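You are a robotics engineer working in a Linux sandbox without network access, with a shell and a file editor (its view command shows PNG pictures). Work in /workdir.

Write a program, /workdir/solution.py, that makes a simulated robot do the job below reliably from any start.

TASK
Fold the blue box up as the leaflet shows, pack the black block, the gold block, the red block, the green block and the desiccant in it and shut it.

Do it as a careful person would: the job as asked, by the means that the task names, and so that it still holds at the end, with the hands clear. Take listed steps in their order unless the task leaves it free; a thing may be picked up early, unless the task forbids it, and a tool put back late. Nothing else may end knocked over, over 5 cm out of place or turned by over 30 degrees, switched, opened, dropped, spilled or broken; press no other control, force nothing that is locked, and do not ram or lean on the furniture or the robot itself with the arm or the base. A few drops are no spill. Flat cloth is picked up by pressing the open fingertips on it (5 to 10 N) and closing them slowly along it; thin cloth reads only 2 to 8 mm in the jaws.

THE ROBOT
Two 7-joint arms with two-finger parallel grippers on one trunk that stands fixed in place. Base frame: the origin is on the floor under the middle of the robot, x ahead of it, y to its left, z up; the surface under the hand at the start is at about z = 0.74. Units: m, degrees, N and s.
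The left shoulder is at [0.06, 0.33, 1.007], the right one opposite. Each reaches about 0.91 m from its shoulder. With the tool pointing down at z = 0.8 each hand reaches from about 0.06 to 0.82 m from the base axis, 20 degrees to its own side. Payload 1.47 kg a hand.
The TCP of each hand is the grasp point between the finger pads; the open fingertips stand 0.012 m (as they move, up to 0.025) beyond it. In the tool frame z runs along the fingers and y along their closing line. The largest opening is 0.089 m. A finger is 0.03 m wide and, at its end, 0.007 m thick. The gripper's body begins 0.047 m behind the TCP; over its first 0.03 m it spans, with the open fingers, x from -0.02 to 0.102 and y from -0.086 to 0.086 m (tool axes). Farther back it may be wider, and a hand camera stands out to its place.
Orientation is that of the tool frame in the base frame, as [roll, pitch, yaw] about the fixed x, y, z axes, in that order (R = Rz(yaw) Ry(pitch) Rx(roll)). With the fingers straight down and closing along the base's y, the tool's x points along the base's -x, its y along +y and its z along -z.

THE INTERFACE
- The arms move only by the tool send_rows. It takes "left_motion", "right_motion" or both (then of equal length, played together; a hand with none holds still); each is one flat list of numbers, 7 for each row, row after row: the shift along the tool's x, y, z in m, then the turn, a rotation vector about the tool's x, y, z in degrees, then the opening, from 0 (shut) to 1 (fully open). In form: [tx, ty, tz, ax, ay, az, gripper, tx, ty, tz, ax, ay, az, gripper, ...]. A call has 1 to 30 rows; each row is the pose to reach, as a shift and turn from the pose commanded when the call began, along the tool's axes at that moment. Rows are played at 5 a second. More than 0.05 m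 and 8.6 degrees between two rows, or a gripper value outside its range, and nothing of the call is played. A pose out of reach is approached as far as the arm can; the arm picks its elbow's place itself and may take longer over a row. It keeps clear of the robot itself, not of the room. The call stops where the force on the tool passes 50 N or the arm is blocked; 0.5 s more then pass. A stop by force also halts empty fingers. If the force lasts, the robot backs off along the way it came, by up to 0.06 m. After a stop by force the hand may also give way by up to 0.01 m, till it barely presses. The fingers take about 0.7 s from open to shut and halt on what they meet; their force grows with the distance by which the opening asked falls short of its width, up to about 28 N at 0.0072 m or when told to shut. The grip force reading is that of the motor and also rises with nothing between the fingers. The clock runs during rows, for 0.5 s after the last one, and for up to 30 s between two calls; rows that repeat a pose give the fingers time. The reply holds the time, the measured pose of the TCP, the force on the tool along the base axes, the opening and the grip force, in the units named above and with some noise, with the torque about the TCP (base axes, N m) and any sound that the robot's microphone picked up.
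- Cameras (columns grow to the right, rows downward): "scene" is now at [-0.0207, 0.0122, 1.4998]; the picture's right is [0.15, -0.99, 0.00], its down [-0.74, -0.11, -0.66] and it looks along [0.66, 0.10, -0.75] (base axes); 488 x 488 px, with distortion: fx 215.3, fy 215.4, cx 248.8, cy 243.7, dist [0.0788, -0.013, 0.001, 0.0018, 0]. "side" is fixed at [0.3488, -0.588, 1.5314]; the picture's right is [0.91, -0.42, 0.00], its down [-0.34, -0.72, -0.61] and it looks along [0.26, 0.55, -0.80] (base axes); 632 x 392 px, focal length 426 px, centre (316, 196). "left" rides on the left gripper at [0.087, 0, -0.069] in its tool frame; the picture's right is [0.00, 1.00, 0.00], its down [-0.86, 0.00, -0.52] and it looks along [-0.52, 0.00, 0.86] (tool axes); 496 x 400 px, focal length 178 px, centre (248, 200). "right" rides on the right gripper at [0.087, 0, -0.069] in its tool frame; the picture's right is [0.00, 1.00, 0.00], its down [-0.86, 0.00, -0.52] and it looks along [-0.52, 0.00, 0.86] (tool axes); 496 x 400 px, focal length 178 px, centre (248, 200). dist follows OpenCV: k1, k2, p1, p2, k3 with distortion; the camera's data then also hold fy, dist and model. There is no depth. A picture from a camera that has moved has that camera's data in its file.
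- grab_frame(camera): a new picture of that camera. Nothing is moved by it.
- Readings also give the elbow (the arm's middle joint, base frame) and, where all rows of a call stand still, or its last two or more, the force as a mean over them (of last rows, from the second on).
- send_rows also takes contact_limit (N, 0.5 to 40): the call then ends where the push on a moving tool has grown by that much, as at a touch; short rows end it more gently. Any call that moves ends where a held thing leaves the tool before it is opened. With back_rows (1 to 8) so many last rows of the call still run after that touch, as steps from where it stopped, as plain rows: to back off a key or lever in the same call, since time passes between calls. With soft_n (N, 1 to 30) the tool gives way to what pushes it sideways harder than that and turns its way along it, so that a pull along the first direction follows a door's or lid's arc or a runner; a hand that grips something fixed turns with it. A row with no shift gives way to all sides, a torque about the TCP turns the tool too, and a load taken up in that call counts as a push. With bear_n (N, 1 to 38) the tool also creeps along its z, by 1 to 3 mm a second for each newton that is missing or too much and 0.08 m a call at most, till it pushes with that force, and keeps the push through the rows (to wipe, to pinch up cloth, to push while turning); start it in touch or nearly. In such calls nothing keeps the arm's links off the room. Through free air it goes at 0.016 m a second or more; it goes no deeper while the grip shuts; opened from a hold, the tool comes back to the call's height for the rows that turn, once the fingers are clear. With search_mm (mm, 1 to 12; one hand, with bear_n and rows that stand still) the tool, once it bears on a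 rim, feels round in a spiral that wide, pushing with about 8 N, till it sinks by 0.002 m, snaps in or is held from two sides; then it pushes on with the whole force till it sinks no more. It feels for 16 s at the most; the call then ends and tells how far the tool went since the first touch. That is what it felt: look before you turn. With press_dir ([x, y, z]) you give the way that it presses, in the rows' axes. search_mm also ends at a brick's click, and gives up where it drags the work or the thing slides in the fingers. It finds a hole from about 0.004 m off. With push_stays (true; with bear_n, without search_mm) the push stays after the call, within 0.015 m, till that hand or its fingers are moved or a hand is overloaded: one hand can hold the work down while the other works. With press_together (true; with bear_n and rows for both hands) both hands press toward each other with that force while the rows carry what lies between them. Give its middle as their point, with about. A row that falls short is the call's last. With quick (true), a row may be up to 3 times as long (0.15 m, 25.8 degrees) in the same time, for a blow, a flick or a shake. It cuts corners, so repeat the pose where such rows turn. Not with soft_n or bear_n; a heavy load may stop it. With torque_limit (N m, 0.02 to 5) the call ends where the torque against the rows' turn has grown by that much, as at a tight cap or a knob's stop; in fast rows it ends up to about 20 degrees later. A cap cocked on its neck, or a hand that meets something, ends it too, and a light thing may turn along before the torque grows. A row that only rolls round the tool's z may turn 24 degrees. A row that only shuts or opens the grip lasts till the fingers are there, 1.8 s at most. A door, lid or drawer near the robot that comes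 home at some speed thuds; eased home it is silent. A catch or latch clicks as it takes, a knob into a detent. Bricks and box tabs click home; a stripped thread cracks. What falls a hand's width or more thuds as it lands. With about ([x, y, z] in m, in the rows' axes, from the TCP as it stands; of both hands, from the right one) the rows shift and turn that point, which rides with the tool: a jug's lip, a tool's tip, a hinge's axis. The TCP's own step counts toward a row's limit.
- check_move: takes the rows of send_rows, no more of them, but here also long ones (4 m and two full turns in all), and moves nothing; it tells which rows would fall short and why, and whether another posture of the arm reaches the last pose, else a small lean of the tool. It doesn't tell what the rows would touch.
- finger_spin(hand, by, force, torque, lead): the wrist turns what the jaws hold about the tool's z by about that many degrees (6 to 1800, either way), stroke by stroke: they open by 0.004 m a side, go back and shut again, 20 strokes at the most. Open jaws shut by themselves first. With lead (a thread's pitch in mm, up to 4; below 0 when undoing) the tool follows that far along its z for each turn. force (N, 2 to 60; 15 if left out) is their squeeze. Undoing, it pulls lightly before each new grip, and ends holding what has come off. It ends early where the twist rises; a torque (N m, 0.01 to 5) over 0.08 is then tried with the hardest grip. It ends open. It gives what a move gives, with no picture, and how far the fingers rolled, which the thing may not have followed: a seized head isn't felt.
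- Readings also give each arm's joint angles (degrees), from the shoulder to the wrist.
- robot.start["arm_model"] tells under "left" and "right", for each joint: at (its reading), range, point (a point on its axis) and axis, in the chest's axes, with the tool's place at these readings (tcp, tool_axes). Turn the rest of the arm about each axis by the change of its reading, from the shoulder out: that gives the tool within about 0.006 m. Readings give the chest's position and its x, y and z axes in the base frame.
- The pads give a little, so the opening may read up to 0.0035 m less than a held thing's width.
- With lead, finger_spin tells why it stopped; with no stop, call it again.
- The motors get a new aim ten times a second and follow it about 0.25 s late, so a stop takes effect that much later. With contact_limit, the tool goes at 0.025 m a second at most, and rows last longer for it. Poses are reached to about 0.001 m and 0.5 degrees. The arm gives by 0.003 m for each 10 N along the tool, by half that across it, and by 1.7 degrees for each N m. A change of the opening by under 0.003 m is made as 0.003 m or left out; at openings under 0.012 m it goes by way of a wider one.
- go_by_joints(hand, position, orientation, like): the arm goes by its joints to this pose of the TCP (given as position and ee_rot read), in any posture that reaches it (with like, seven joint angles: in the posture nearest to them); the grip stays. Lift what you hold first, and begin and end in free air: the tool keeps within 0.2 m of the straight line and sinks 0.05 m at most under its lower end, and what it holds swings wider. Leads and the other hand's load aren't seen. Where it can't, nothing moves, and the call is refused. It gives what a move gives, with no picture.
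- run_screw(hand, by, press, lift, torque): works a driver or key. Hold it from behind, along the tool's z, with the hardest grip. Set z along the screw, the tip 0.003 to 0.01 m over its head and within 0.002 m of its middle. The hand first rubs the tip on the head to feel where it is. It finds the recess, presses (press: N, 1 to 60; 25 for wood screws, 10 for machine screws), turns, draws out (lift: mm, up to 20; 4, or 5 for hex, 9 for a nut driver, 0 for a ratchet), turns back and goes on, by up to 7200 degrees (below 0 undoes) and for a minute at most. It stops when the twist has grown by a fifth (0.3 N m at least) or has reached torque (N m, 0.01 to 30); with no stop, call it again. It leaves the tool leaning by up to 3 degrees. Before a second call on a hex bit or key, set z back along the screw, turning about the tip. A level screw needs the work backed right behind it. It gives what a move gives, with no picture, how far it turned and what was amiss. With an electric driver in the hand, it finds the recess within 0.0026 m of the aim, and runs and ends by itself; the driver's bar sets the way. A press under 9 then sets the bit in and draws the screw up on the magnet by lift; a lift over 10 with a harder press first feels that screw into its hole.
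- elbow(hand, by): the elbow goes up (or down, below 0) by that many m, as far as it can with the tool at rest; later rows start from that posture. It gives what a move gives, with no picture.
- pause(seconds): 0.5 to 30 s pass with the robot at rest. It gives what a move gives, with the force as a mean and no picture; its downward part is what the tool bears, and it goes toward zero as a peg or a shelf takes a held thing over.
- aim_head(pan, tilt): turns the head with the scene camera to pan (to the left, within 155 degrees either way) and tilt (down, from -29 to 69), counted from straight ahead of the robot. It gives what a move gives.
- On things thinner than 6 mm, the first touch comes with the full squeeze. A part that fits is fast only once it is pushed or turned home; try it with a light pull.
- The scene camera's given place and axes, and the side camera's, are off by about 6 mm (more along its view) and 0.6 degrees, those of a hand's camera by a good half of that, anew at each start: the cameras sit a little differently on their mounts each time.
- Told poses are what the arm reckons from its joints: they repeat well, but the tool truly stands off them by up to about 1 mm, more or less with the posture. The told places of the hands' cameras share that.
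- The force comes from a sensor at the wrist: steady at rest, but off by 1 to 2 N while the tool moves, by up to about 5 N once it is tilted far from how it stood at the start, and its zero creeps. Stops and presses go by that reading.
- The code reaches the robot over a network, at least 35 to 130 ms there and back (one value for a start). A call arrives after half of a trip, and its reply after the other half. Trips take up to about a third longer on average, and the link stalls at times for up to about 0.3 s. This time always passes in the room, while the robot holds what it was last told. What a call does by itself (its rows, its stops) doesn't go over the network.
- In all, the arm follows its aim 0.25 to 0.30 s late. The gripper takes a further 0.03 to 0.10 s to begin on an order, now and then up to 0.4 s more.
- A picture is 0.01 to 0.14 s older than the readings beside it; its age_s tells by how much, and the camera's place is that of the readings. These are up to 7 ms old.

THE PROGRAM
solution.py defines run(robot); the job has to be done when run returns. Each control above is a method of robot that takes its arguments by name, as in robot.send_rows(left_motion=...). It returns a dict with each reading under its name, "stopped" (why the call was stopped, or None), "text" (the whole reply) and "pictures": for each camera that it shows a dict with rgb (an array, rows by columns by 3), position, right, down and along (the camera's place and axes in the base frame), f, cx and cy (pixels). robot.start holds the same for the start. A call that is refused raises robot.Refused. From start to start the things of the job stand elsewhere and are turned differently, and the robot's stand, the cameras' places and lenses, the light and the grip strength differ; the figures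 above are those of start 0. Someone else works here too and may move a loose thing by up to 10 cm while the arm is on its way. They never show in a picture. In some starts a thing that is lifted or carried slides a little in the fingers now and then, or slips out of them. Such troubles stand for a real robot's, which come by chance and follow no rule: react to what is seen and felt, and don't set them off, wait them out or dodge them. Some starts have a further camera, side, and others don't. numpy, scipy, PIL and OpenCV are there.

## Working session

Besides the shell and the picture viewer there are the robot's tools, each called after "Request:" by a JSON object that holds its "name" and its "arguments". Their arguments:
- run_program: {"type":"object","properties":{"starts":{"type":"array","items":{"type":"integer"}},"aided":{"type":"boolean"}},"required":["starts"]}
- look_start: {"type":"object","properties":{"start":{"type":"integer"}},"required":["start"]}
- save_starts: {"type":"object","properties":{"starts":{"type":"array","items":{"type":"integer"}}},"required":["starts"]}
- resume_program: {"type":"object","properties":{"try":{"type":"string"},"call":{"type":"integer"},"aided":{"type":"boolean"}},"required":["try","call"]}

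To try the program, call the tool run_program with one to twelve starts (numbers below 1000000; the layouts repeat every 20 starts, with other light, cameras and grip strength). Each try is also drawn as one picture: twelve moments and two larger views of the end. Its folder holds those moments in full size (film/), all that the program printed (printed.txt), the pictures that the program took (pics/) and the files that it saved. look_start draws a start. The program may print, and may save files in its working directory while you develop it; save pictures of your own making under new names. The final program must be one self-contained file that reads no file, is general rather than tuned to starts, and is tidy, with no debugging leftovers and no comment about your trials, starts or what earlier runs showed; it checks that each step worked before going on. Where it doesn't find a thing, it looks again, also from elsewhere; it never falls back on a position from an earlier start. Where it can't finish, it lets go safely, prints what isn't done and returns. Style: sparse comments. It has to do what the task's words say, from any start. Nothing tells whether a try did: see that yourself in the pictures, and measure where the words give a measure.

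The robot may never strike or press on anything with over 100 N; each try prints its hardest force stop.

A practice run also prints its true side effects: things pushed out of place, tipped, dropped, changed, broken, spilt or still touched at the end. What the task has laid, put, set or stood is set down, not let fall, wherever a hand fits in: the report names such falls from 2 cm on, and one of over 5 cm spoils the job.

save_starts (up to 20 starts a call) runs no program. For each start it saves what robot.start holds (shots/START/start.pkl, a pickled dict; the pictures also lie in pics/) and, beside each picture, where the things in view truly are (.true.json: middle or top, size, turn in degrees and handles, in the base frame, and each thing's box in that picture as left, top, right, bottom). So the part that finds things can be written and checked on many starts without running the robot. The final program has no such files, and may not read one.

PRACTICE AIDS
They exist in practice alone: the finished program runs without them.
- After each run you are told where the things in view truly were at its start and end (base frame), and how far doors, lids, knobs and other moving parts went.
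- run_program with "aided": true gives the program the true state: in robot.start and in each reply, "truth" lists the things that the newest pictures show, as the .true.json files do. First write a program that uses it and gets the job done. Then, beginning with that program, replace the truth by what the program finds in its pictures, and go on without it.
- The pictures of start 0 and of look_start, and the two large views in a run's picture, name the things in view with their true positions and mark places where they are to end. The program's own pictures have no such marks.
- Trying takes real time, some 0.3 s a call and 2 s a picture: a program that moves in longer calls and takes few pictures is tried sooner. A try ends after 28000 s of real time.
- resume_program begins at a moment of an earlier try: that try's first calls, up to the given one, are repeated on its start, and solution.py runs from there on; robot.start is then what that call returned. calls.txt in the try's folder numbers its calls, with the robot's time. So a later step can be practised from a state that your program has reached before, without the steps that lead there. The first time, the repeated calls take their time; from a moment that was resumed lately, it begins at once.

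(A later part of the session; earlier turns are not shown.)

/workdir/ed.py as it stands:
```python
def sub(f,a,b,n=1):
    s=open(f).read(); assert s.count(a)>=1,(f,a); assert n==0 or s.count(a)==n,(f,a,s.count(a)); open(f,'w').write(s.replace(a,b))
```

```bash
cd /workdir; cat core.py; cat tp.py; cat mk.sh final.sh
```

```text
"""Folds the blue roll-end box from its flat blank, packs it and shuts it.

Lengths are in mm. Most places are given in the box's frame: the origin is under the middle of its
base, u (x) runs across it away from the robot, v (y) toward its front wall, and z up from the bench.
"""
import re
from contextlib import suppress

import numpy as np
import cv2
from scipy.ndimage import median_filter
from scipy.optimize import least_squares
from scipy.spatial.transform import Rotation as Rot

HANDS = ('left', 'right')
OTHER = {'left': 'right', 'right': 'left'}
OWN = {'left': 1, 'right': -1}
X, Y, Z = np.eye(3)
STROKE = 88.8


class Mishap(Exception):
    """A step went wrong and may be tried again."""


class Failed(Exception):
    """The job can't be finished."""


def vec(*a):
    return np.array(a, float)


def cos(a):
    return np.cos(np.radians(a))


def sin(a):
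    return np.sin(np.radians(a))


def bearing(p):
    return np.degrees(np.arctan2(p[1], p[0]))


def wrap(a, period=360.):
    return (a + period / 2) % period - period / 2


def turn(axis, deg):
    return Rot.from_rotvec(np.radians(deg) * np.asarray(axis, float)).as_matrix()


# ---------------------------------------------------------------- the hands

def tool(cam, lean=0., toward=0.):
    """Fingers down, camera at azimuth cam, wrist leaning toward an azimuth."""
    return turn(vec(-sin(toward), cos(toward), 0), lean) @ turn(Z, cam) @ np.diag([1., -1, -1])


def tip_length(g):
    """How far the fingertips stand beyond the TCP at an opening."""
    return np.sqrt(52.5 ** 2 - (44.4 * g - 9.7) ** 2) - 27.4


def pad(point, R, g, side):
    """Way point that puts the end of the pad on the given side at a point."""
    y = R[:, 1] * np.sign(R[:, 1] @ side)
    return np.asarray(point, float) - y * g * STROKE / 2, R, g


def hand_points(width):
    """Points on the outline of a hand, in the tool's axes from its tip."""
    s = np.arange(0, 80, 5.)
    out = width / 2 + np.interp(s, (0, 18, 22, 40, 46, 52, 61), (6.7, 6.7, 12.5, 13, 20, 30, 38))
    points = [(x, side * y, -d) for d, y in zip(s, out) for side in (-1, 1) for x in (-15, -5, 5, 15)]
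    points += [(x, side * width / 2, 0) for side in (-1, 1) for x in (-15, 0, 15)]
    for d in np.arange(60, 260, 12.):
        a, b = np.interp(d, (60, 90, 160), (22, 24, 48)), np.interp(d, (60, 90, 110), (45, 58, 48))
        points += [(a * np.clip(1.2 * cos(t), -1, 1), b * sin(t), -d) for t in range(0, 360, 30)]
    points += [(x, y, -d) for x in (72, 87, 102) for y in (-16, 0, 16) for d in (70, 85, 102)]
    points += [(x, 0, -d) for x, d in ((65, 105), (55, 120), (45, 135))]
    return np.array(points, float)


class Arms:
    """Moves the fingertips through way points (tip, axes, opening) in a movable frame."""

    def __init__(self, robot):
        self.robot, self.last, self.clicks = robot, robot.start, 0
        self.origin, self.axes = np.zeros(3), np.eye(3)
        self.aim = {h: self.measured(h) for h in HANDS}
        self.grip = {h: min(1., self.width(h) / STROKE) for h in HANDS}
        self.zero = {h: np.zeros(3) for h in HANDS}
        chest, axes = np.array(self.last['chest position']), np.array(self.last['chest axes'])
        self.shoulder = {h: 1000 * (chest + axes.T @ self.last['arm_model'][h]['point'][0]) for h in HANDS}

    def call(self, name, **args):
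        try:
            reply = getattr(self.robot, name)(**args)
        except self.robot.Refused as refusal:
            raise Mishap(str(refusal))
        self.last = {**self.last, **reply}
        self.clicks += sum(line.count('click') for line in re.findall('heard:.*', reply['text']))
        return reply  #D

    def measured(self, h):
        return (1000 * np.array(self.last[h + '_position']),
                Rot.from_euler('xyz', self.last[h + '_ee_rot'], degrees=True).as_matrix())

    def width(self, h):
        return 1000 * self.last[h + '_width']

    def force(self, h):
        return self.axes.T @ (np.array(self.last[h + '_ft_force']) - self.zero[h])

    def tare(self, *hands):
        """In free air: take the pose as read for the pose commanded, and zero the force."""
        for h in hands:
            self.aim[h] = self.measured(h)
            self.zero[h] = np.array(self.last[h + '_ft_force'])

    def inside(self, point):
        return self.axes.T @ (point - self.origin)

    def local(self, p, R, g):
        return self.inside(p + R[:, 2] * tip_length(g)), self.axes.T @ R, g

    def way(self, h, measured=False):
        return self.local(*self.measured(h) if measured else self.aim[h], self.grip[h])

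    def tip(self, h):
        return self.way(h, True)[0]

    def bodies(self, h):
        """A hand's fingers, body and camera and its forearm, as clouds of points in the base frame."""
        p, R = self.measured(h)
        shape = hand_points(self.width(h) + 4)
        points = (shape * (1.15, 1.15, 1) + Z * tip_length(self.width(h) / STROKE)) @ R.T + p
        wrist, ball = p - 247 * R[:, 2], 55 * np.r_[np.eye(3), -np.eye(3)]
        arm = [c + ball for c in np.linspace(wrist, 1000 * np.array(self.last[h + '_elbow']), 6)]
        x, _, z = shape.T
        return [points[z > -62], points[(z <= -60) & (x < 50)], points[x > 40], np.vstack(arm)]

    def stretch(self, h, way, frame=None):
        """How far the arm is from being stretched out at a way point."""
        origin, axes = frame or (self.origin, self.axes)
        z = axes @ way[1][:, 2]
        wrist = origin + axes @ way[0] - z * (247 + tip_length(way[2])) - self.shoulder[h]
        return 640 - np.hypot(np.linalg.norm(np.cross(wrist, z), axis=-1) - 76, wrist @ z)

    def poses(self, ways, step, twist):
        paths = {}
        for h, points in ways.items():
            path = [self.way(h)]
            for w in [points] if isinstance(points, tuple) else points:
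                w = [old if new is None else new for new, old in zip(tuple(w) + (None, None), path[-1])]
                path.append((np.asarray(w[0], float), w[1], w[2]))
            paths[h] = path
        count = max(map(len, paths.values()))
        out = {h: [] for h in paths}
        for i in range(1, count):
            legs = {h: (p[min(i - 1, len(p) - 1)], p[min(i, len(p) - 1)]) for h, p in paths.items()}
            spin = {h: Rot.from_matrix(a[1].T @ b[1]).as_rotvec() for h, (a, b) in legs.items()}
            n = max(max(np.linalg.norm(b[0] - a[0]) / step, np.degrees(np.linalg.norm(spin[h])) / twist,
                        abs(b[2] - a[2]) / 0.25) for h, (a, b) in legs.items())
            if n < 1e-3 and i < count - 1:
                continue
            n = max(1, int(np.ceil(n - 1e-6)))
            for h, (a, b) in legs.items():
                for t in np.arange(1, n + 1) / n:
                    R = a[1] @ Rot.from_rotvec(spin[h] * t).as_matrix()
                    g = a[2] + (b[2] - a[2]) * t
                    p = a[0] + (b[0] - a[0]) * t - R[:, 2] * tip_length(g)
                    out[h].append((self.origin + self.axes @ p, self.axes @ R, g))
        return out

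    def rows(self, h, poses):
        p0, R0 = self.aim[h]
        return [float(x) for p, R, g in poses for x in
                (*R0.T @ (p - p0) / 1000, *Rot.from_matrix(R0.T @ R).as_rotvec(degrees=True), np.clip(g, 0, 1))]

    def go(self, step=35., twist=8., rest=0, carrying=False, slack=4., contact_limit=None, **ways):
        """Plays the ways of one hand or both; a stop, or falling short by more than slack, is a mishap."""
        poses = {h: p + p[-1:] * rest for h, p in self.poses(ways, step, twist).items()}
        while any(poses.values()):
            part = {h: p[:24] for h, p in poses.items()}
            self.call('send_rows', **{h + '_motion': self.rows(h, p) for h, p in part.items()},
                      **{'contact_limit': contact_limit} if contact_limit else {})
            stop = self.last['stopped']
            row = re.search(r'row (\d+)', stop or '')
            for h, p in part.items():
                played = min(int(row.group(1)) if row else 24, len(p))
                short = re.search(h + r' hand out of reach.*', self.last['text'])
                self.aim[h] = self.measured(h) if stop or short else p[-1][:2]
                self.grip[h] = p[played - 1][2]
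                poses[h] = poses[h][played:] or (p[-1:] if stop else [])
            # A stop also takes the push off a hand that stood still.
            for h in set(HANDS) - set(part) if stop else ():
                poses[h] = [(*self.aim[h], self.grip[h])] * len(poses[OTHER[h]])
                self.aim[h] = self.measured(h)
            if stop and (carrying or 'held thing' not in stop):
                raise Mishap(stop)
            if 1000 * max(map(float, re.findall(r'short by ([\d.]+) m', self.last['text'])), default=0) > slack:
                raise Mishap('a hand fell short of its aim')

    def shift(self, h, by, g=None, **args):
        self.go(**{h: (self.way(h)[0] + by, None, g)}, **args)

    def wait(self, seconds=0.5):
        self.call('pause', seconds=seconds)

    def posture(self, h, R):
        """The tool's tilt, and the camera's azimuth in the base frame as the wrist has to count it."""
        tilt = Rot.align_vectors([-R[:, 2]], [Z])[0]
        cam = bearing(self.axes @ tilt.inv().as_matrix() @ R[:, 0])
        return np.append(tilt.as_rotvec(), wrap(cam + 25 * OWN[h]) - 25 * OWN[h])

    def swing(self, h, R):
        """Orientations on the way to R that turn the camera round as the wrist allows."""
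        ends = self.posture(h, self.way(h)[1]), self.posture(h, R)
        return [Rot.from_rotvec(e[:3]).as_matrix() @ self.axes.T @ tool(e[3]) for e in np.linspace(*ends, 5)[1:]]

    def wound(self, h):
        """Whether the arm is bent so that a joint would come to its end before the arm is stretched."""
        q = self.last[h + '_joint angles']
        return abs(q[0]) > (50 if q[1] < 0 else 80) or q[1] < -8 or abs(q[4]) > 130

    def unwind(self, h):
        side, height = OWN[h], max(self.measured(h)[0][2], self.origin[2] + 220)
        cam = np.clip(self.posture(h, self.way(h)[1])[3], -90, 90)
        spot = vec(*(self.shoulder[h] + vec(440, side * 30, 0))[:2], height)
        p, R = self.way(h)[0], self.swing(h, self.axes.T @ tool(cam))
        p, goal = vec(*p[:2], height - self.origin[2]), self.inside(spot)
        self.go(**{h: [(p,)] + [(p + (goal - p) * (i + 1) / 4, Q) for i, Q in enumerate(R)]}, step=45, slack=300)
        self.call('go_by_joints', hand=h, position=list((spot + vec(70, 0, -30)) / 1000),
                  orientation=[180., 0., float(cam)], like=[-4., 12., 0., 105., 0., 62., float(side * cam - 4)])
        self.tare(h)

    def travel(self, height=130., far=(), **goals):
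        """Takes hands up, over and to a point above their goals, keeping them apart while they turn."""
        self.go(**{h: (vec(*self.way(h)[0][:2], max(self.way(h)[0][2], height)),) for h in HANDS}, step=45, slack=60)
        goals = {h: goals.get(h, self.way(h)) for h in HANDS}
        for h in HANDS:
            if self.wound(h) and (h in far or self.stretch(h, goals[h]) < 150):
                self.unwind(h)
        middle = sum(g[0][1] for g in goals.values()) / 2
        ways = {}
        for h in HANDS:
            a, (b, R, g) = self.way(h)[0], goals[h]
            b = vec(*b[:2], max(b[2], height))
            c, d = (vec(p[0], middle + OWN[h] * max(OWN[h] * (p[1] - middle), 140), p[2]) for p in (a, b))
            ways[h] = [(c,)] + [(c + (d - c) * (i + 1) / 4, Q, g) for i, Q in enumerate(self.swing(h, R))] + [(b,)]
        self.go(**ways, step=45, twist=8.4, rest=1, slack=60)
        self.tare(*HANDS)

    def lower(self, h, way):
        """Goes to a way point, feeling for anything in the way over the last stretch."""
        back = self.way(h)[0] - way[0]
        self.go(**{h: (way[0] + back * 50 / max(np.linalg.norm(back), 50), *way[1:])})
        self.go(**{h: way}, step=10, rest=1, contact_limit=15)

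    def press(self, h, point, R, force=25., bias=(0, 0, 0), g=0.):
        """Bears down on the card at a point, with no sideways drag but bias."""
        point = np.asarray(point, float) + Z * (15 * abs(R[2, 0]) + 5 * abs(R[2, 1]))
        self.lower(h, (point + Z * 8, R, g))
        self.tare(h)
        self.go(**{h: (point - Z * 2, R, g)}, step=5, rest=1)
        for goal in (0.6 * force,) + (force,) * 5:
            f = self.force(h) + np.asarray(bias) * goal / force
            more = goal - f[2]
            drag = f * (1 + max(more, 0) / max(f[2], 8.))
            if goal == force and abs(more) < 2.5 and np.hypot(*f[:2]) < 2.5:
                break
            self.shift(h, vec(*np.clip(0.7 * drag[:2], -8, 8), -np.clip(more / 2.2, -5, 5)), rest=1)

    def release(self, h, up=90):
        self.go(**{h: (self.tip(h) + Z * 2,)}, step=4)
        self.shift(h, Z * up, slack=30)


def press2(self, h, point, R, force, bias, gain, extra):
    g = 0.
    point = np.asarray(point, float) + Z * (15 * abs(R[2, 0]) + 5 * abs(R[2, 1]))
    self.lower(h, (point + Z * 8, R, g))
    self.tare(h)
    self.go(**{h: (point - Z * 2, R, g)}, step=5, rest=1)
    out = []
    for goal in (0.6 * force,) + (force,) * 6:
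        f = self.force(h) + np.asarray(bias) * goal / force
        out.append('(%.0f %.0f %.0f)' % tuple(f))
        more = goal - f[2]
        drag = f * (1 + extra * max(more, 0) / max(f[2], 8.))
        if goal == force and abs(more) < 2.5 and np.hypot(*f[:2]) < 2.5:
            break
        self.shift(h, vec(*np.clip(gain * drag[:2], -8, 8), -np.clip(more / 2.2, -5, 5)), rest=1)
    print(h[0], gain, extra, *out)


def run(robot):
    job = Dev(robot); job.survey()
    cases = []
    for s in (-1, 1):
        w = side_worker(job, s)[0]; R, holding, spot = side_poses(s, w)
        cases.append((OTHER[w], spot, holding, 30, X * s * 3))
    cases += [('right', (-10, -30), tool(0, 25, -90), 28, Y * 3), ('left', (-10, 0), tool(0, 25, 90), 25, -Y * 2)]
    for h, spot, R, force, bias in cases:
        print('case', h, spot, force, fm([job.box['x'], job.box['y']]))
        job.travel(job.top(), **{h: (vec(*spot, 0), R, 0.), OTHER[h]: (vec(0, OWN[OTHER[h]] * 280, 170), tool(0), 0)})
        for gain, extra in ((0.25, 1), (0.35, 1), (0.5, 1), (0.4, 0)):
            press2(job, h, (*spot, 3), R, force, bias, gain, extra)
            job.release(h, 30)
        job.review()
#!/bin/bash
cd /workdir; touch lid2.py pack2.py; cat core.py eyes.py things.py job.py dev.py fold.py lid2.py pack2.py main.py ${1:-} > solution.py; python3 -m py_compile solution.py && echo built
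cat core.py eyes.py things.py job.py fold.py lid2.py pack2.py main.py | grep -v '#D$' > solution.py
python3 - <<'P'
import ast,re,builtins,collections
src=open('solution.py').read(); T=ast.parse(src)
words=collections.Counter(re.findall(r'[A-Za-z_]\w*',src))
print('once:',[n.name for n in ast.walk(T) if isinstance(n,(ast.FunctionDef,ast.ClassDef)) and words[n.name]<2],
      [n.attr for n in ast.walk(T) if isinstance(n,ast.Attribute) and isinstance(n.ctx,ast.Store) and words[n.attr]<2])
glob={n.name for n in T.body if isinstance(n,(ast.FunctionDef,ast.ClassDef))}|{x.id for n in T.body if not isinstance(n,(ast.FunctionDef,ast.ClassDef)) for x in ast.walk(n) if isinstance(x,ast.Name) and isinstance(x.ctx,ast.Store)}|{(a.asname or a.name) for n in T.body if isinstance(n,(ast.Import,ast.ImportFrom)) for a in n.names}
print('unused globals',[g for g in glob if words[g]<2])
for f in [n for c in T.body for n in ([c] if isinstance(c,ast.FunctionDef) else c.body if isinstance(c,ast.ClassDef) else []) if isinstance(n,ast.FunctionDef)]:
    st={x.id for x in ast.walk(f) if isinstance(x,ast.Name) and isinstance(x.ctx,ast.Store)}|{a.arg for x in ast.walk(f) if isinstance(x,ast.arguments) for a in x.args+x.kwonlyargs+[y for y in (x.vararg,x.kwarg) if y]}|{x.name for x in ast.walk(f) if isinstance(x,(ast.FunctionDef,ast.ExceptHandler)) and x is not f and x.name}
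    ld={x.id for x in ast.walk(f) if isinstance(x,ast.Name) and isinstance(x.ctx,ast.Load)}
    if st-ld-{'_','self'}: print(f.name,'unused',st-ld-{'_','self'})
    if ld-st-glob-set(dir(builtins)): print(f.name,'undefined',ld-st-glob-set(dir(builtins)))
print('job attrs missing',{a for a in re.findall(r'job\.(\w+)',src) if not re.search(r'def %s\(|self\.%s\b'%(a,a),src)})
print(len(src.split('\n')),'lines; longest',sorted(map(len,src.split('\n')))[-8:])
P
```

```bash
cd /workdir; python3 - <<'P'
from ed import sub
sub('core.py','(force,) * 5:','(force,) * 6:')
sub('core.py','np.clip(0.7 * drag[:2], -8, 8)','np.clip(0.35 * drag[:2], -8, 8)')
P
cat job.py fold.py
```

```text
# ---------------------------------------------------------------- keeping track of the box

class Job(Arms):
    def __init__(self, robot):
        super().__init__(robot)
        self.box = {**dict.fromkeys(PANELS, 0.), 'x': 480., 'y': 0., 'z': 740., 'yaw': 0.}
        self.fix, self.wood, self.items, self.maybe = {}, {}, {}, {}
        self.bench, self.views, self.worked = None, [], set()
        self.adopt(self.box)

    def adopt(self, box):
        """Takes the box to lie so; what is in it goes along."""
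        R, t = frames(box)['base']
        for name, (place, yaw) in self.items.items():
            if abs(self.inside(place)).max() < 75:
                self.items[name] = t + R @ self.inside(place), yaw + box['yaw'] - self.box['yaw']
        self.box, self.axes, self.origin = box, R, t

    def look(self, *cameras):
        views = []
        for name in cameras or HANDS:
            self.call('grab_frame', camera=name)
            views.append(View(name, self.last['pictures'][name], self.width(name) if name in HANDS else 0.,
                              self.fix.get(name, np.zeros(6)), self.wood.get(name)))
            for h in set(HANDS) - {name}:
                for body in self.bodies(h):
                    views[-1].hide(body)
        return views

    def top(self):
        """A height at which the hands pass over the box."""
        highest = max((PANELS[n].corners @ R.T + t)[:, 2].max() for n, (R, t) in frames(self.box).items())
        return max(130., 35 + highest - self.box['z'])

    def hover(self, height=170., u=0., cams=None):
        goals = {}
        for h, v in zip(HANDS, (120, -180)):
            cam = self.posture(h, self.way(h)[1])[3] if cams is None else -OWN[h] * cams
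            goals[h] = vec(u, v, max(height, self.top())), self.axes.T @ tool(cam), self.grip[h] if cams is None else 0.
        self.travel(self.top(), **goals)

    def survey(self):
        """Finds the blank, calibrates the hands' cameras on it, and maps the bench."""
        views = [View(n, p, self.width(n) if n in HANDS else 0.) for n, p in self.last['pictures'].items() if n != 'side']
        for pan in (0, 35, -35, None):
            box, area = search(views, self.box, np.arange(-60, 61, 3.))
            if area > 60000:
                break
            if pan is None:
                raise Failed('the blank is not in sight')
            self.call('aim_head', pan=pan, tilt=50)
            views += self.look('scene')
        self.adopt({**box, 'yaw': 0., 'y': box['y'] + 70 * (1 - cos(box['yaw']))})
        for h in HANDS:
            self.unwind(h)
        for least in (0.8, 0.72, 0.6):
            views = []
            for height, u, cams in ((220, 70, 165), (200, 50, 90), (150, 10, 0)):
                self.hover(height, u, cams)
                views += self.look()
            box = search(views, box, box['yaw'] + np.arange(-30, 31, 3.))[0]
            box, share = fit(views, box, dict(x=20, y=20, z=1, yaw=5), calibrate=True)
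            self.adopt(box)
            self.note('survey %.2f' % share, *[fm(v.fix) for v in views[:2]])  #D
            if share > least:
                break
        else:
            raise Failed("the blank doesn't show its whole outline")
        for h in HANDS:
            own = [v for v in views if v.name == h]
            ring = np.vstack([v.read(v.rgb, at + 9 * normal) for v in own for _, _, at, normal in [outline(v, box)]])
            warmth = ring[:, 0] / (ring[:, 2] + 1)
            self.fix[h], self.wood[h] = own[0].fix, np.median(ring[warmth >= np.median(warmth)], 0)
            for v in own:
                v.wood = self.wood[h]
        self.spot(views, ITEMS)
        self.bench = Bench(views, box, self.items)

    def spot(self, views, names, levels=(0,)):
        """Notes where the things are that show well enough in the views."""
        for name in names:
            place, yaw, share = find_item(views, name, self.box['z'] + vec(*levels), self.origin)
            self.note_item(name, place, yaw, share)  #D
            if share > 0.5:
                self.items[name] = place, yaw
            else:
                self.items.pop(name, None)

    def locate(self, *creases):
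        """Measures where the box is and how the creases named stand; maybe tells how a step cut short may have left them."""
        views = self.views = self.look()
        self.worked |= set(creases)
        loose = {**dict(x=10, y=10, yaw=3), **dict.fromkeys(sorted(self.worked), 3)}
        fits = []
        for lost in (False, True):
            for box in [self.box, {**self.box, **self.maybe}][:1 + bool(self.maybe)]:
                if lost:
                    box = search(views, box, box['yaw'] + np.arange(-32, 33, 4.))[0]
                box = fit(views, box, dict(x=10, y=10, yaw=3), reaches=(12, 6, 3))[0]
                if creases:
                    expected, share = fit(views, box, loose, reaches=(6, 3, 2))
                    fits.append((expected, share - 0.05 - 0.08 * lost))
                for name in creases:
                    box = scan(views, box, name)
                box, share = fit(views, box, loose, reaches=(6, 3, 2))
                fits.append((box, share - 0.08 * lost))
            best = max(fits, key=lambda f: f[1])
            if best[1] > 0.66:
                break
        self.note_box(*best)  #D
        moved = np.hypot(best[0]['x'] - self.box['x'], best[0]['y'] - self.box['y'])
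        if best[1] < (0.3 if moved < 6 and not creases else 0.5):
            raise Mishap('the box is not as expected')
        self.adopt(best[0])
        self.maybe = {}

    def confirm(self, hidden=False):
        """Checks that the box still lies where it did, unless the hands are known to hide much of it."""
        before = self.origin
        try:
            self.locate()
        except Mishap:
            if not hidden:
                raise
        if np.linalg.norm(self.origin - before) > 12:
            raise Mishap('the box has been moved')

    def review(self, *creases):
        """Looks at the box from above, and from other places if that doesn't show it."""
        for place in ((170, 0), (260, 30, 0), (300, 60, 70), (340, -60, 0)):
            try:
                self.hover(*place)
                return self.locate(*creases)
            except Mishap:
                creases = tuple(n for n in PANELS if n in self.worked and (n in creases or place[0] > 280))
        raise Failed('the box is not in sight')

    def station(self, holder, spot, R, force, worker, start, bias=(0, 0, 0)):
        """Puts one hand down on the base to hold it, and the other above where it is to begin."""
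        self.travel(self.top(), (worker,), **{holder: (vec(*spot, 0), R, 0.), worker: start})
        self.confirm()
        self.press(holder, (*spot, 3), R, force, bias)
        self.confirm(hidden=True)


# ---------------------------------------------------------------- making room

def side_poses(s, worker):
    """The worker's and the holder's axes for folding a side, and where the holder presses."""
    k = OWN[worker]
    return tool(-90 * k, 8, 90 - 90 * s), tool(90 + 90 * s, 30, -k * (90 + 10 * s)), (-30 * s, -20 * k)


def side_worker(job, s, frame=None):
    reach = {h: job.stretch(h, (X * s * 116, side_poses(s, h)[0], 0.5), frame) for h in HANDS}
    return max(HANDS, key=lambda h: reach[h] + 10 * (h == 'left') * s), max(reach.values())


BORDER = np.vstack([p.rim[p.cut][::2] for n, p in PANELS.items() if 'near' not in n or 'wing' in n])
FINGERS = np.array([(162, -20, 0), (162, 20, 0), (152, 115, 0), (152, -110, 0), (145, -225, 0)]
                   + [(u, v, 0) for u in (-20, 20) for v in (206, 222, -355, -368, -380)])


def room(job, pose, points):
    """The least free distance round points of the box if it lay at a pose (x, y, yaw)."""
    points = points @ turn(Z, pose[2]).T + vec(*pose[:2], 0)
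    clear = [np.linalg.norm((points - place)[:, :2], axis=1) - 28 for place, _ in job.items.values()]
    return np.min([job.bench.room(points)] + clear)


def better_place(job):
    """A pose in which the blank lies on the bench, clear of other things, neither too far nor too near; None if it does now."""
    now = vec(job.box['x'], job.box['y'], job.box['yaw'])
    extremes = [(h, vec(u, OWN[h] * v, 10), tool(0)) for h in HANDS for u, v in ((135, 120), (-20, -20), (-110, 120))]
    extremes += [(h, vec(s * u, v, z), wing_pose(s, a))
                 for s, h in WING_HANDS.items() for u, v, z, a in ((132, -225, 44, 0), (115, 25, 65, 156))]

    def cost(pose):
        frame = vec(*pose[:2], job.box['z']), turn(Z, pose[2])
        reach = [side_worker(job, 1, frame)[1]] + [job.stretch(h, (*way, 0), frame) for h, *way in extremes]
        over = job.bench.edge + 14 - (BORDER @ frame[1].T)[:, 0].min() - pose[0]
        return (2 * max(12 - room(job, pose, BORDER), 0) + 2 * max(8 - room(job, pose, FINGERS), 0) + 0.25 * max(over, 0)
                + 0.5 * max(35 - min(reach), 0) + 0.2 * max(max(reach) - 470, 0)
                + 0.25 * abs(pose[2]) + 0.02 * np.hypot(*(pose - now)[:2]))

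    goal = min((vec(job.bench.edge + x, now[1] + y, yaw)
                for x in range(100, 211, 10) for y in range(-150, 151, 10) for yaw in (-5, 0, 5)), key=cost)
    job.note('room', fm(now), '%.1f' % cost(now), fm(goal), '%.1f' % cost(goal), 'edge', job.bench.edge)  #D
    return goal if cost(goal) < cost(now) - 4 else None


def make_room(job):
    """Draws the blank to a better place by its near side."""
    now, goal = vec(job.box['x'], job.box['y'], job.box['yaw']), better_place(job)
    if goal is None:
        return

    def track(via):
        return np.r_[np.linspace(now, via, 5)[1:], np.linspace(via, goal, 5)[1:]]

    def merit(via):
        length = np.linalg.norm(via - now) + np.linalg.norm(goal - via)
        return min([15] + [room(job, pose, BORDER) for pose in track(via)]) - 0.02 * length

    via = max((now + (goal - now) * first - X * back for first in np.ndindex(2, 2, 2) for back in (0, 20)), key=merit)
    wall = vec(-82.5, -30, 20)
    h = 'left' if min(now[1], goal[1]) > 60 else 'right'
    grip = wall, tool(-90 * OWN[h]), 0.6
    job.travel(job.top(), (h,), **{h: grip, OTHER[h]: (vec(0, OWN[OTHER[h]] * 300 - 30, 170), tool(0), 0)})
    job.confirm()
    job.lower(h, grip)
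    job.go(**{h: (None, None, 0.)}, rest=2)
    if job.width(h) < 1:
        raise Mishap("the side isn't in the fingers")
    moves = [(job.inside(vec(*pose[:2], job.box['z'] + 0.5)), turn(Z, pose[2] - job.box['yaw'])) for pose in track(via)]
    job.go(**{h: [(t + Q @ wall, Q @ grip[1]) for t, Q in moves]}, step=12, twist=3, rest=1)
    job.note('  slid', hands=[h])  #D
    job.go(**{h: [(None, None, 0.3), (job.way(h)[0] + Z * 70,)]})
    job.adopt({**job.box, **dict(zip(('x', 'y', 'yaw'), goal))})


# ---------------------------------------------------------------- folding the tray

class Flap:
    """A panel beyond a crease, worked by the pad of one hand's outer finger."""

    def __init__(self, job, h, hinge, out, length, R):
        self.job, self.h, self.hinge, self.out, self.length, self.R = job, h, np.array(hinge, float), out, length, R
        self.floor = self.depth = 0.

    def at(self, r, z, g=0.5, lean=0., side=1):
        R = turn(np.cross(Z, self.out), lean) @ self.R
        return pad(self.hinge + self.out * r + Z * z, R, g, self.out * side)

    def go(self, way, **args):
        self.job.go(**{self.h: way}, **args)

    def where(self, measured=True):
        tip, R, g = self.job.way(self.h, measured)
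        p = 2 * tip - pad(tip, R, g, self.out)[0] - self.hinge
        return vec(p @ self.out, p[2])

    def force(self):
        f = self.job.force(self.h)
        return vec(f @ self.out, f[2])

    def feel_floor(self):
        r = self.length + 7
        self.go(self.at(r, 70))
        self.job.lower(self.h, self.at(r, 6))
        self.job.tare(self.h)
        for z in (0.5, -1, -2.5, -4):
            self.go(self.at(r, z), step=3, rest=1)
            if self.force()[1] > 1.5:
                self.floor = z + min(self.force()[1] / 3, 1.5)
                break
        self.job.note('  floor %.1f' % self.floor, fm(self.force()))  #D

    def lift(self, rest, push, to, follow=0.3):
        """Pushes against the panel's edge and carries it up by friction; gives the angle reached."""
        L = self.length
        r, z = L * cos(rest), self.floor + (1 if rest else -1.2)
        self.depth = max(0., L * sin(rest) - 2)
        self.go([self.at(L + 7, self.where()[1]), self.at(L + 7, z + 1), self.at(r + 2, z)], step=8)
        self.go(self.at(r - 0.85 * push, z), step=3)
        out = [fm(self.where()), fm(self.force())]  #D
        if self.where()[0] < r - 7:
            self.job.note('  rode over', *out)  #D
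            self.go(self.at(r - 8, 10), step=4)
            self.floor -= 0.7
            return 0.
        if not rest:
            self.hinge += self.out * np.clip(self.where()[0] - L, -4, 4)
        best, up = 0., vec(0, self.depth - self.floor)
        for _ in range(12):
            angle, aim = bearing(self.where() + up), self.where(False) + up
            along = vec(cos(angle), sin(angle))
            out.append('%.0f:%.0f' % (angle, self.force() @ along))  #D
            if np.linalg.norm(self.force()) < 1:
                break
            best = angle
            if angle > to - 2:
                break
            goal = push * (np.interp(angle, (25, 50), (1, 0.55)) if rest else 1)
            aim = aim - along * np.clip(0.7 * (goal - self.force() @ along), -3, 3)
            rise = min(10., 1500 / L, to + 1 - angle) * vec(1, 2, 3) / 3
            self.go([self.at(*turn(Z, a)[:2, :2] @ aim - up, 0.5, -follow * max(0, angle + a - 15)) for a in rise], step=8)
        self.job.note('  lift', *out)  #D
        return best

    def erect(self, push, rest=0., first=26, to=52):
        """Stands the panel up from its resting angle."""
        L = self.length
        self.feel_floor()
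        most = 0. if rest < 6 else 9 + 2 * min(rest, 40)
        for _ in range(5):
            reached = self.lift(0, push, first) if most < 12 else self.lift(max(3., 0.5 * (most - 9)), push, to)
            most = max(most, reached)
            if reached > to - 2:
                break
            self.job.wait(1)
        else:
            raise Mishap("a panel didn't come up")
        self.go([self.at(L * cos(a) + 1.5 * sin(a) - np.interp(a, (55, 85), (5, 2)), L * sin(a) - self.depth - 3,
                         np.interp(a, (55, 75), (0.5, 0.35)), np.interp(a, (55, 85), (-10, -4)))
                 for a in range(58, 89, 6)], step=6)

    def poke(self, a):
        r = self.length - 9
        return self.at(r * cos(a) + 1.5 * sin(a), 1.5 + r * sin(a) - 1.5 * cos(a), 0.35, np.interp(a, (95, 150), (-4, 5)))

    def overfold(self, over, force=0.):
        """Folds the standing panel far over, so that it springs back to about square."""
        self.go([self.poke(a) for a in np.linspace(95, over, 8)], step=8, rest=1)
        for _ in range(6):
            more = force - np.linalg.norm(self.force())
            if more < 0.7:
                break
            self.job.shift(self.h, -(self.out * 0.4 + Z) * min(5, more), rest=1)
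        self.job.note('  over', hands=[self.h], names=['far side', 'near side', 'flap'])  #D
        self.job.wait(4)
        self.go([self.poke(a) for a in np.linspace(over, 75, 6)], step=12, rest=1)
        self.job.shift(self.h, Z * 70)


def fold_side(job, s):
    name, worker = SIDE[s] + ' side', side_worker(job, s)[0]
    R, holding, spot = side_poses(s, worker)
    flap = Flap(job, worker, X * s * 81.5, X * s, 48, R)
    job.station(OTHER[worker], spot, holding, 30, worker, flap.at(55, 0), X * s * 3)
    if job.box[name] < 50:
        flap.erect(14, job.box[name])
    else:
        job.lower(worker, flap.poke(job.box[name] - 25))
        job.tare(worker)
    flap.overfold(148, 14)
    job.release(OTHER[worker])
    job.box.update({name: 88., SIDE[s] + ' front ear': -18., SIDE[s] + ' back ear': -18.})


def fold_ears(job, end):
    """Sweeps the two ears at one end of the tray inward, past square."""
    worker = 'left' if end > 0 else 'right'
    job.station(OTHER[worker], (-10, -30 * end), tool(0, 25, -90 * end), 15, worker, (vec(-110, 150 * end, 0), tool(0), 0.))
    for s in (-1, 1):
        name = f'{SIDE[s]} {END[end]} ear'
        if ear_is_in(job, name):
            continue
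        side, over = job.box[SIDE[s] + ' side'], 144 if end > 0 else 164
        hinge, inward = vec(s * 81.5, 84.5 if end > 0 else -83.5, 1.5), vec(-s * sin(side - 2), 0, cos(side - 2))

        def at(a):
            R = tool(0, np.interp(a, (45, 100), (0, 10)), 90 + 90 * s)
            along, normal = Y * end * cos(a) + inward * sin(a), Y * end * sin(a) - inward * cos(a)
            reach = 15 * abs(normal @ R[:, 0]) + 6.7 * abs(normal @ R[:, 1]) + max(0., 20 * normal @ R[:, 2])
            return np.linalg.solve([along, normal, Z], [38 + along @ hinge, 1.5 + reach + normal @ hinge, 12]), R, 0.

        start = min(job.box[name], -34) - 24
        job.go(**{worker: (at(start)[0] + Z * 60, *at(start)[1:])})
        job.lower(worker, at(start))
        job.go(**{worker: [at(a) for a in np.linspace(start + 14, over, 15)]}, step=14, rest=15)
        job.note('  over', hands=[worker], names=[name])  #D
        job.go(**{worker: [at(a) for a in np.linspace(over, over / 2, 6)]}, step=14)
        job.shift(worker, Z * 60)
        job.box[name] = 0.58 * over
    job.release(OTHER[worker])


def ear_is_in(job, name):
    return job.box[name] > (74 if 'front' in name else 87)


FRONT = ('front wall', 'wall top', 'inner wall')
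LATCHED = {**dict(zip(FRONT, (89.5, 92., 87.))), **{n: 90. for n in PANELS if 'side' in n or 'front ear' in n}}


def fold_front(job):
    """Stands the front wall up and rolls it over the ears till its tabs click into the base."""
    if 'front wall' in job.worked and job.box['front wall'] < 75:
        job.review(*FRONT)
    job.station('right', (-10, -30), tool(0, 25, -90), 28, 'left', (vec(0, 175, 0), tool(0, 8, 90), 0.5), Y * 3)
    if job.box['front wall'] < 75:
        raise_front(job)
        roll_front(job)
    for u in (0, -45, 45):
        job.go(left=(vec(u, 80, 62), tool(0), 0.), rest=1)
        job.tare('left')
        for z in range(50, 34, -4):
            job.go(left=(vec(u, 80, z),), rest=1)
            if job.force('left')[2] > 22:
                break
        job.note('  seat', hands=['left'], names=FRONT)  #D
        job.go(left=(vec(u, 80, 70),))
        if job.clicks > 1:
            break
    job.release('right')


def raise_front(job):
    """Pinches the upright inner wall and carries it in, so that the front wall rises under it."""
    flap, rest = Flap(job, 'left', Y * 136, Y, 54.5, tool(0, 8, 90)), job.box['front wall']
    carry = lambda a, up=0, g=0, out=0: flap.at(49.5 * cos(a) - 48 + out, 49.5 * sin(a) + 24 + up, g)
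    if rest < 15:
        flap.erect(9, sum(job.box[n] for n in FRONT), 44)
        flap.R, rest = tool(0), 0
    else:
        flap.R = tool(0)
        flap.go(carry(rest, 75, 0.6, 25))
        job.lower('left', carry(rest, 12, 0.6, 25))
    flap.go([carry(rest, 12, 0.3), carry(rest, 6, 0.3), carry(rest, 6)], step=8, rest=2)
    job.note('  grip', hands=['left'], names=FRONT)  #D
    if job.width('left') < 1:
        raise Mishap("the front wall isn't in the fingers")
    flap.go([carry(a) for a in np.linspace(rest + 15, 93, 16)], step=6, rest=10)
    job.note('  up', hands=['left'], names=FRONT)  #D
    flap.go([carry(a) for a in (80, 70, 60)], step=8)
    job.shift('left', 0, 0.7)
    job.shift('left', vec(0, 10, 50))
    job.box.update(zip(FRONT, (47., 30., 2.)))


def roll_front(job):
    flap = Flap(job, 'left', (0, 0, 0), Y, 0, tool(0))
    flap.go([flap.at(162, 120, 0, 25), flap.at(162, 65, 0, 25)], rest=1)
    job.tare('left')

    def roll(a):
        wall = np.interp(a, (120, 165, 185), (72, 82, 89))
        top = vec(86.5 + 49.5 * cos(wall), 1.5 + 49.5 * sin(wall))
        bend = wall + np.interp(a, (120, 165, 225), (45, 70, 85))
        r, z = top + 7 * vec(cos(bend), sin(bend)) + 37 * vec(cos(a), sin(a)) + 1.5 * vec(sin(a), -cos(a))
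        lean = np.interp(a, (180, 225), (25, 0))
        face = 88.5 + 45 * cos(wall) + np.interp(a, (135, 165), (8, 0))
        return flap.at(r, z, np.interp(a, (120, 150), (0, 1)) * (face - r) / cos(lean) / STROKE, lean, -1)

    flap.go([flap.at(136, 72, 0, 25), flap.at(112, 85, 0, 25), roll(105), roll(120)], step=8)
    for a in range(135, 226, 15):
        flap.go([roll(a - 10), roll(a - 5), roll(a)], step=6)
        if a in (165, 195, 225): job.note('  roll%d' % a, hands=['left'], names=FRONT)  #D
        job.cut('roll%d' % a)  #D
        if job.force('left')[2] > 25:
            raise Mishap("the front wall doesn't roll over")
    flap.go(flap.at(50, 7, 38.5 / STROKE, 0, -1), step=5, rest=1)
    flap.go([flap.at(88 if w else 83.3, 7, w / STROKE) for w in (28, 20, 14, 0)], step=3, rest=3)
    job.note('  pinch', hands=['left'], names=FRONT)  #D
    if not 6 < job.width('left') < 14:
        raise Mishap("the inner wall doesn't lie against the front wall")
    job.box.update(LATCHED)
    job.cut('pinch')  #D
    flap.go((vec(0, 83, 8), None, 0.4), rest=2)
    flap.go((vec(0, 83, 70), tool(0), 0.4))
```

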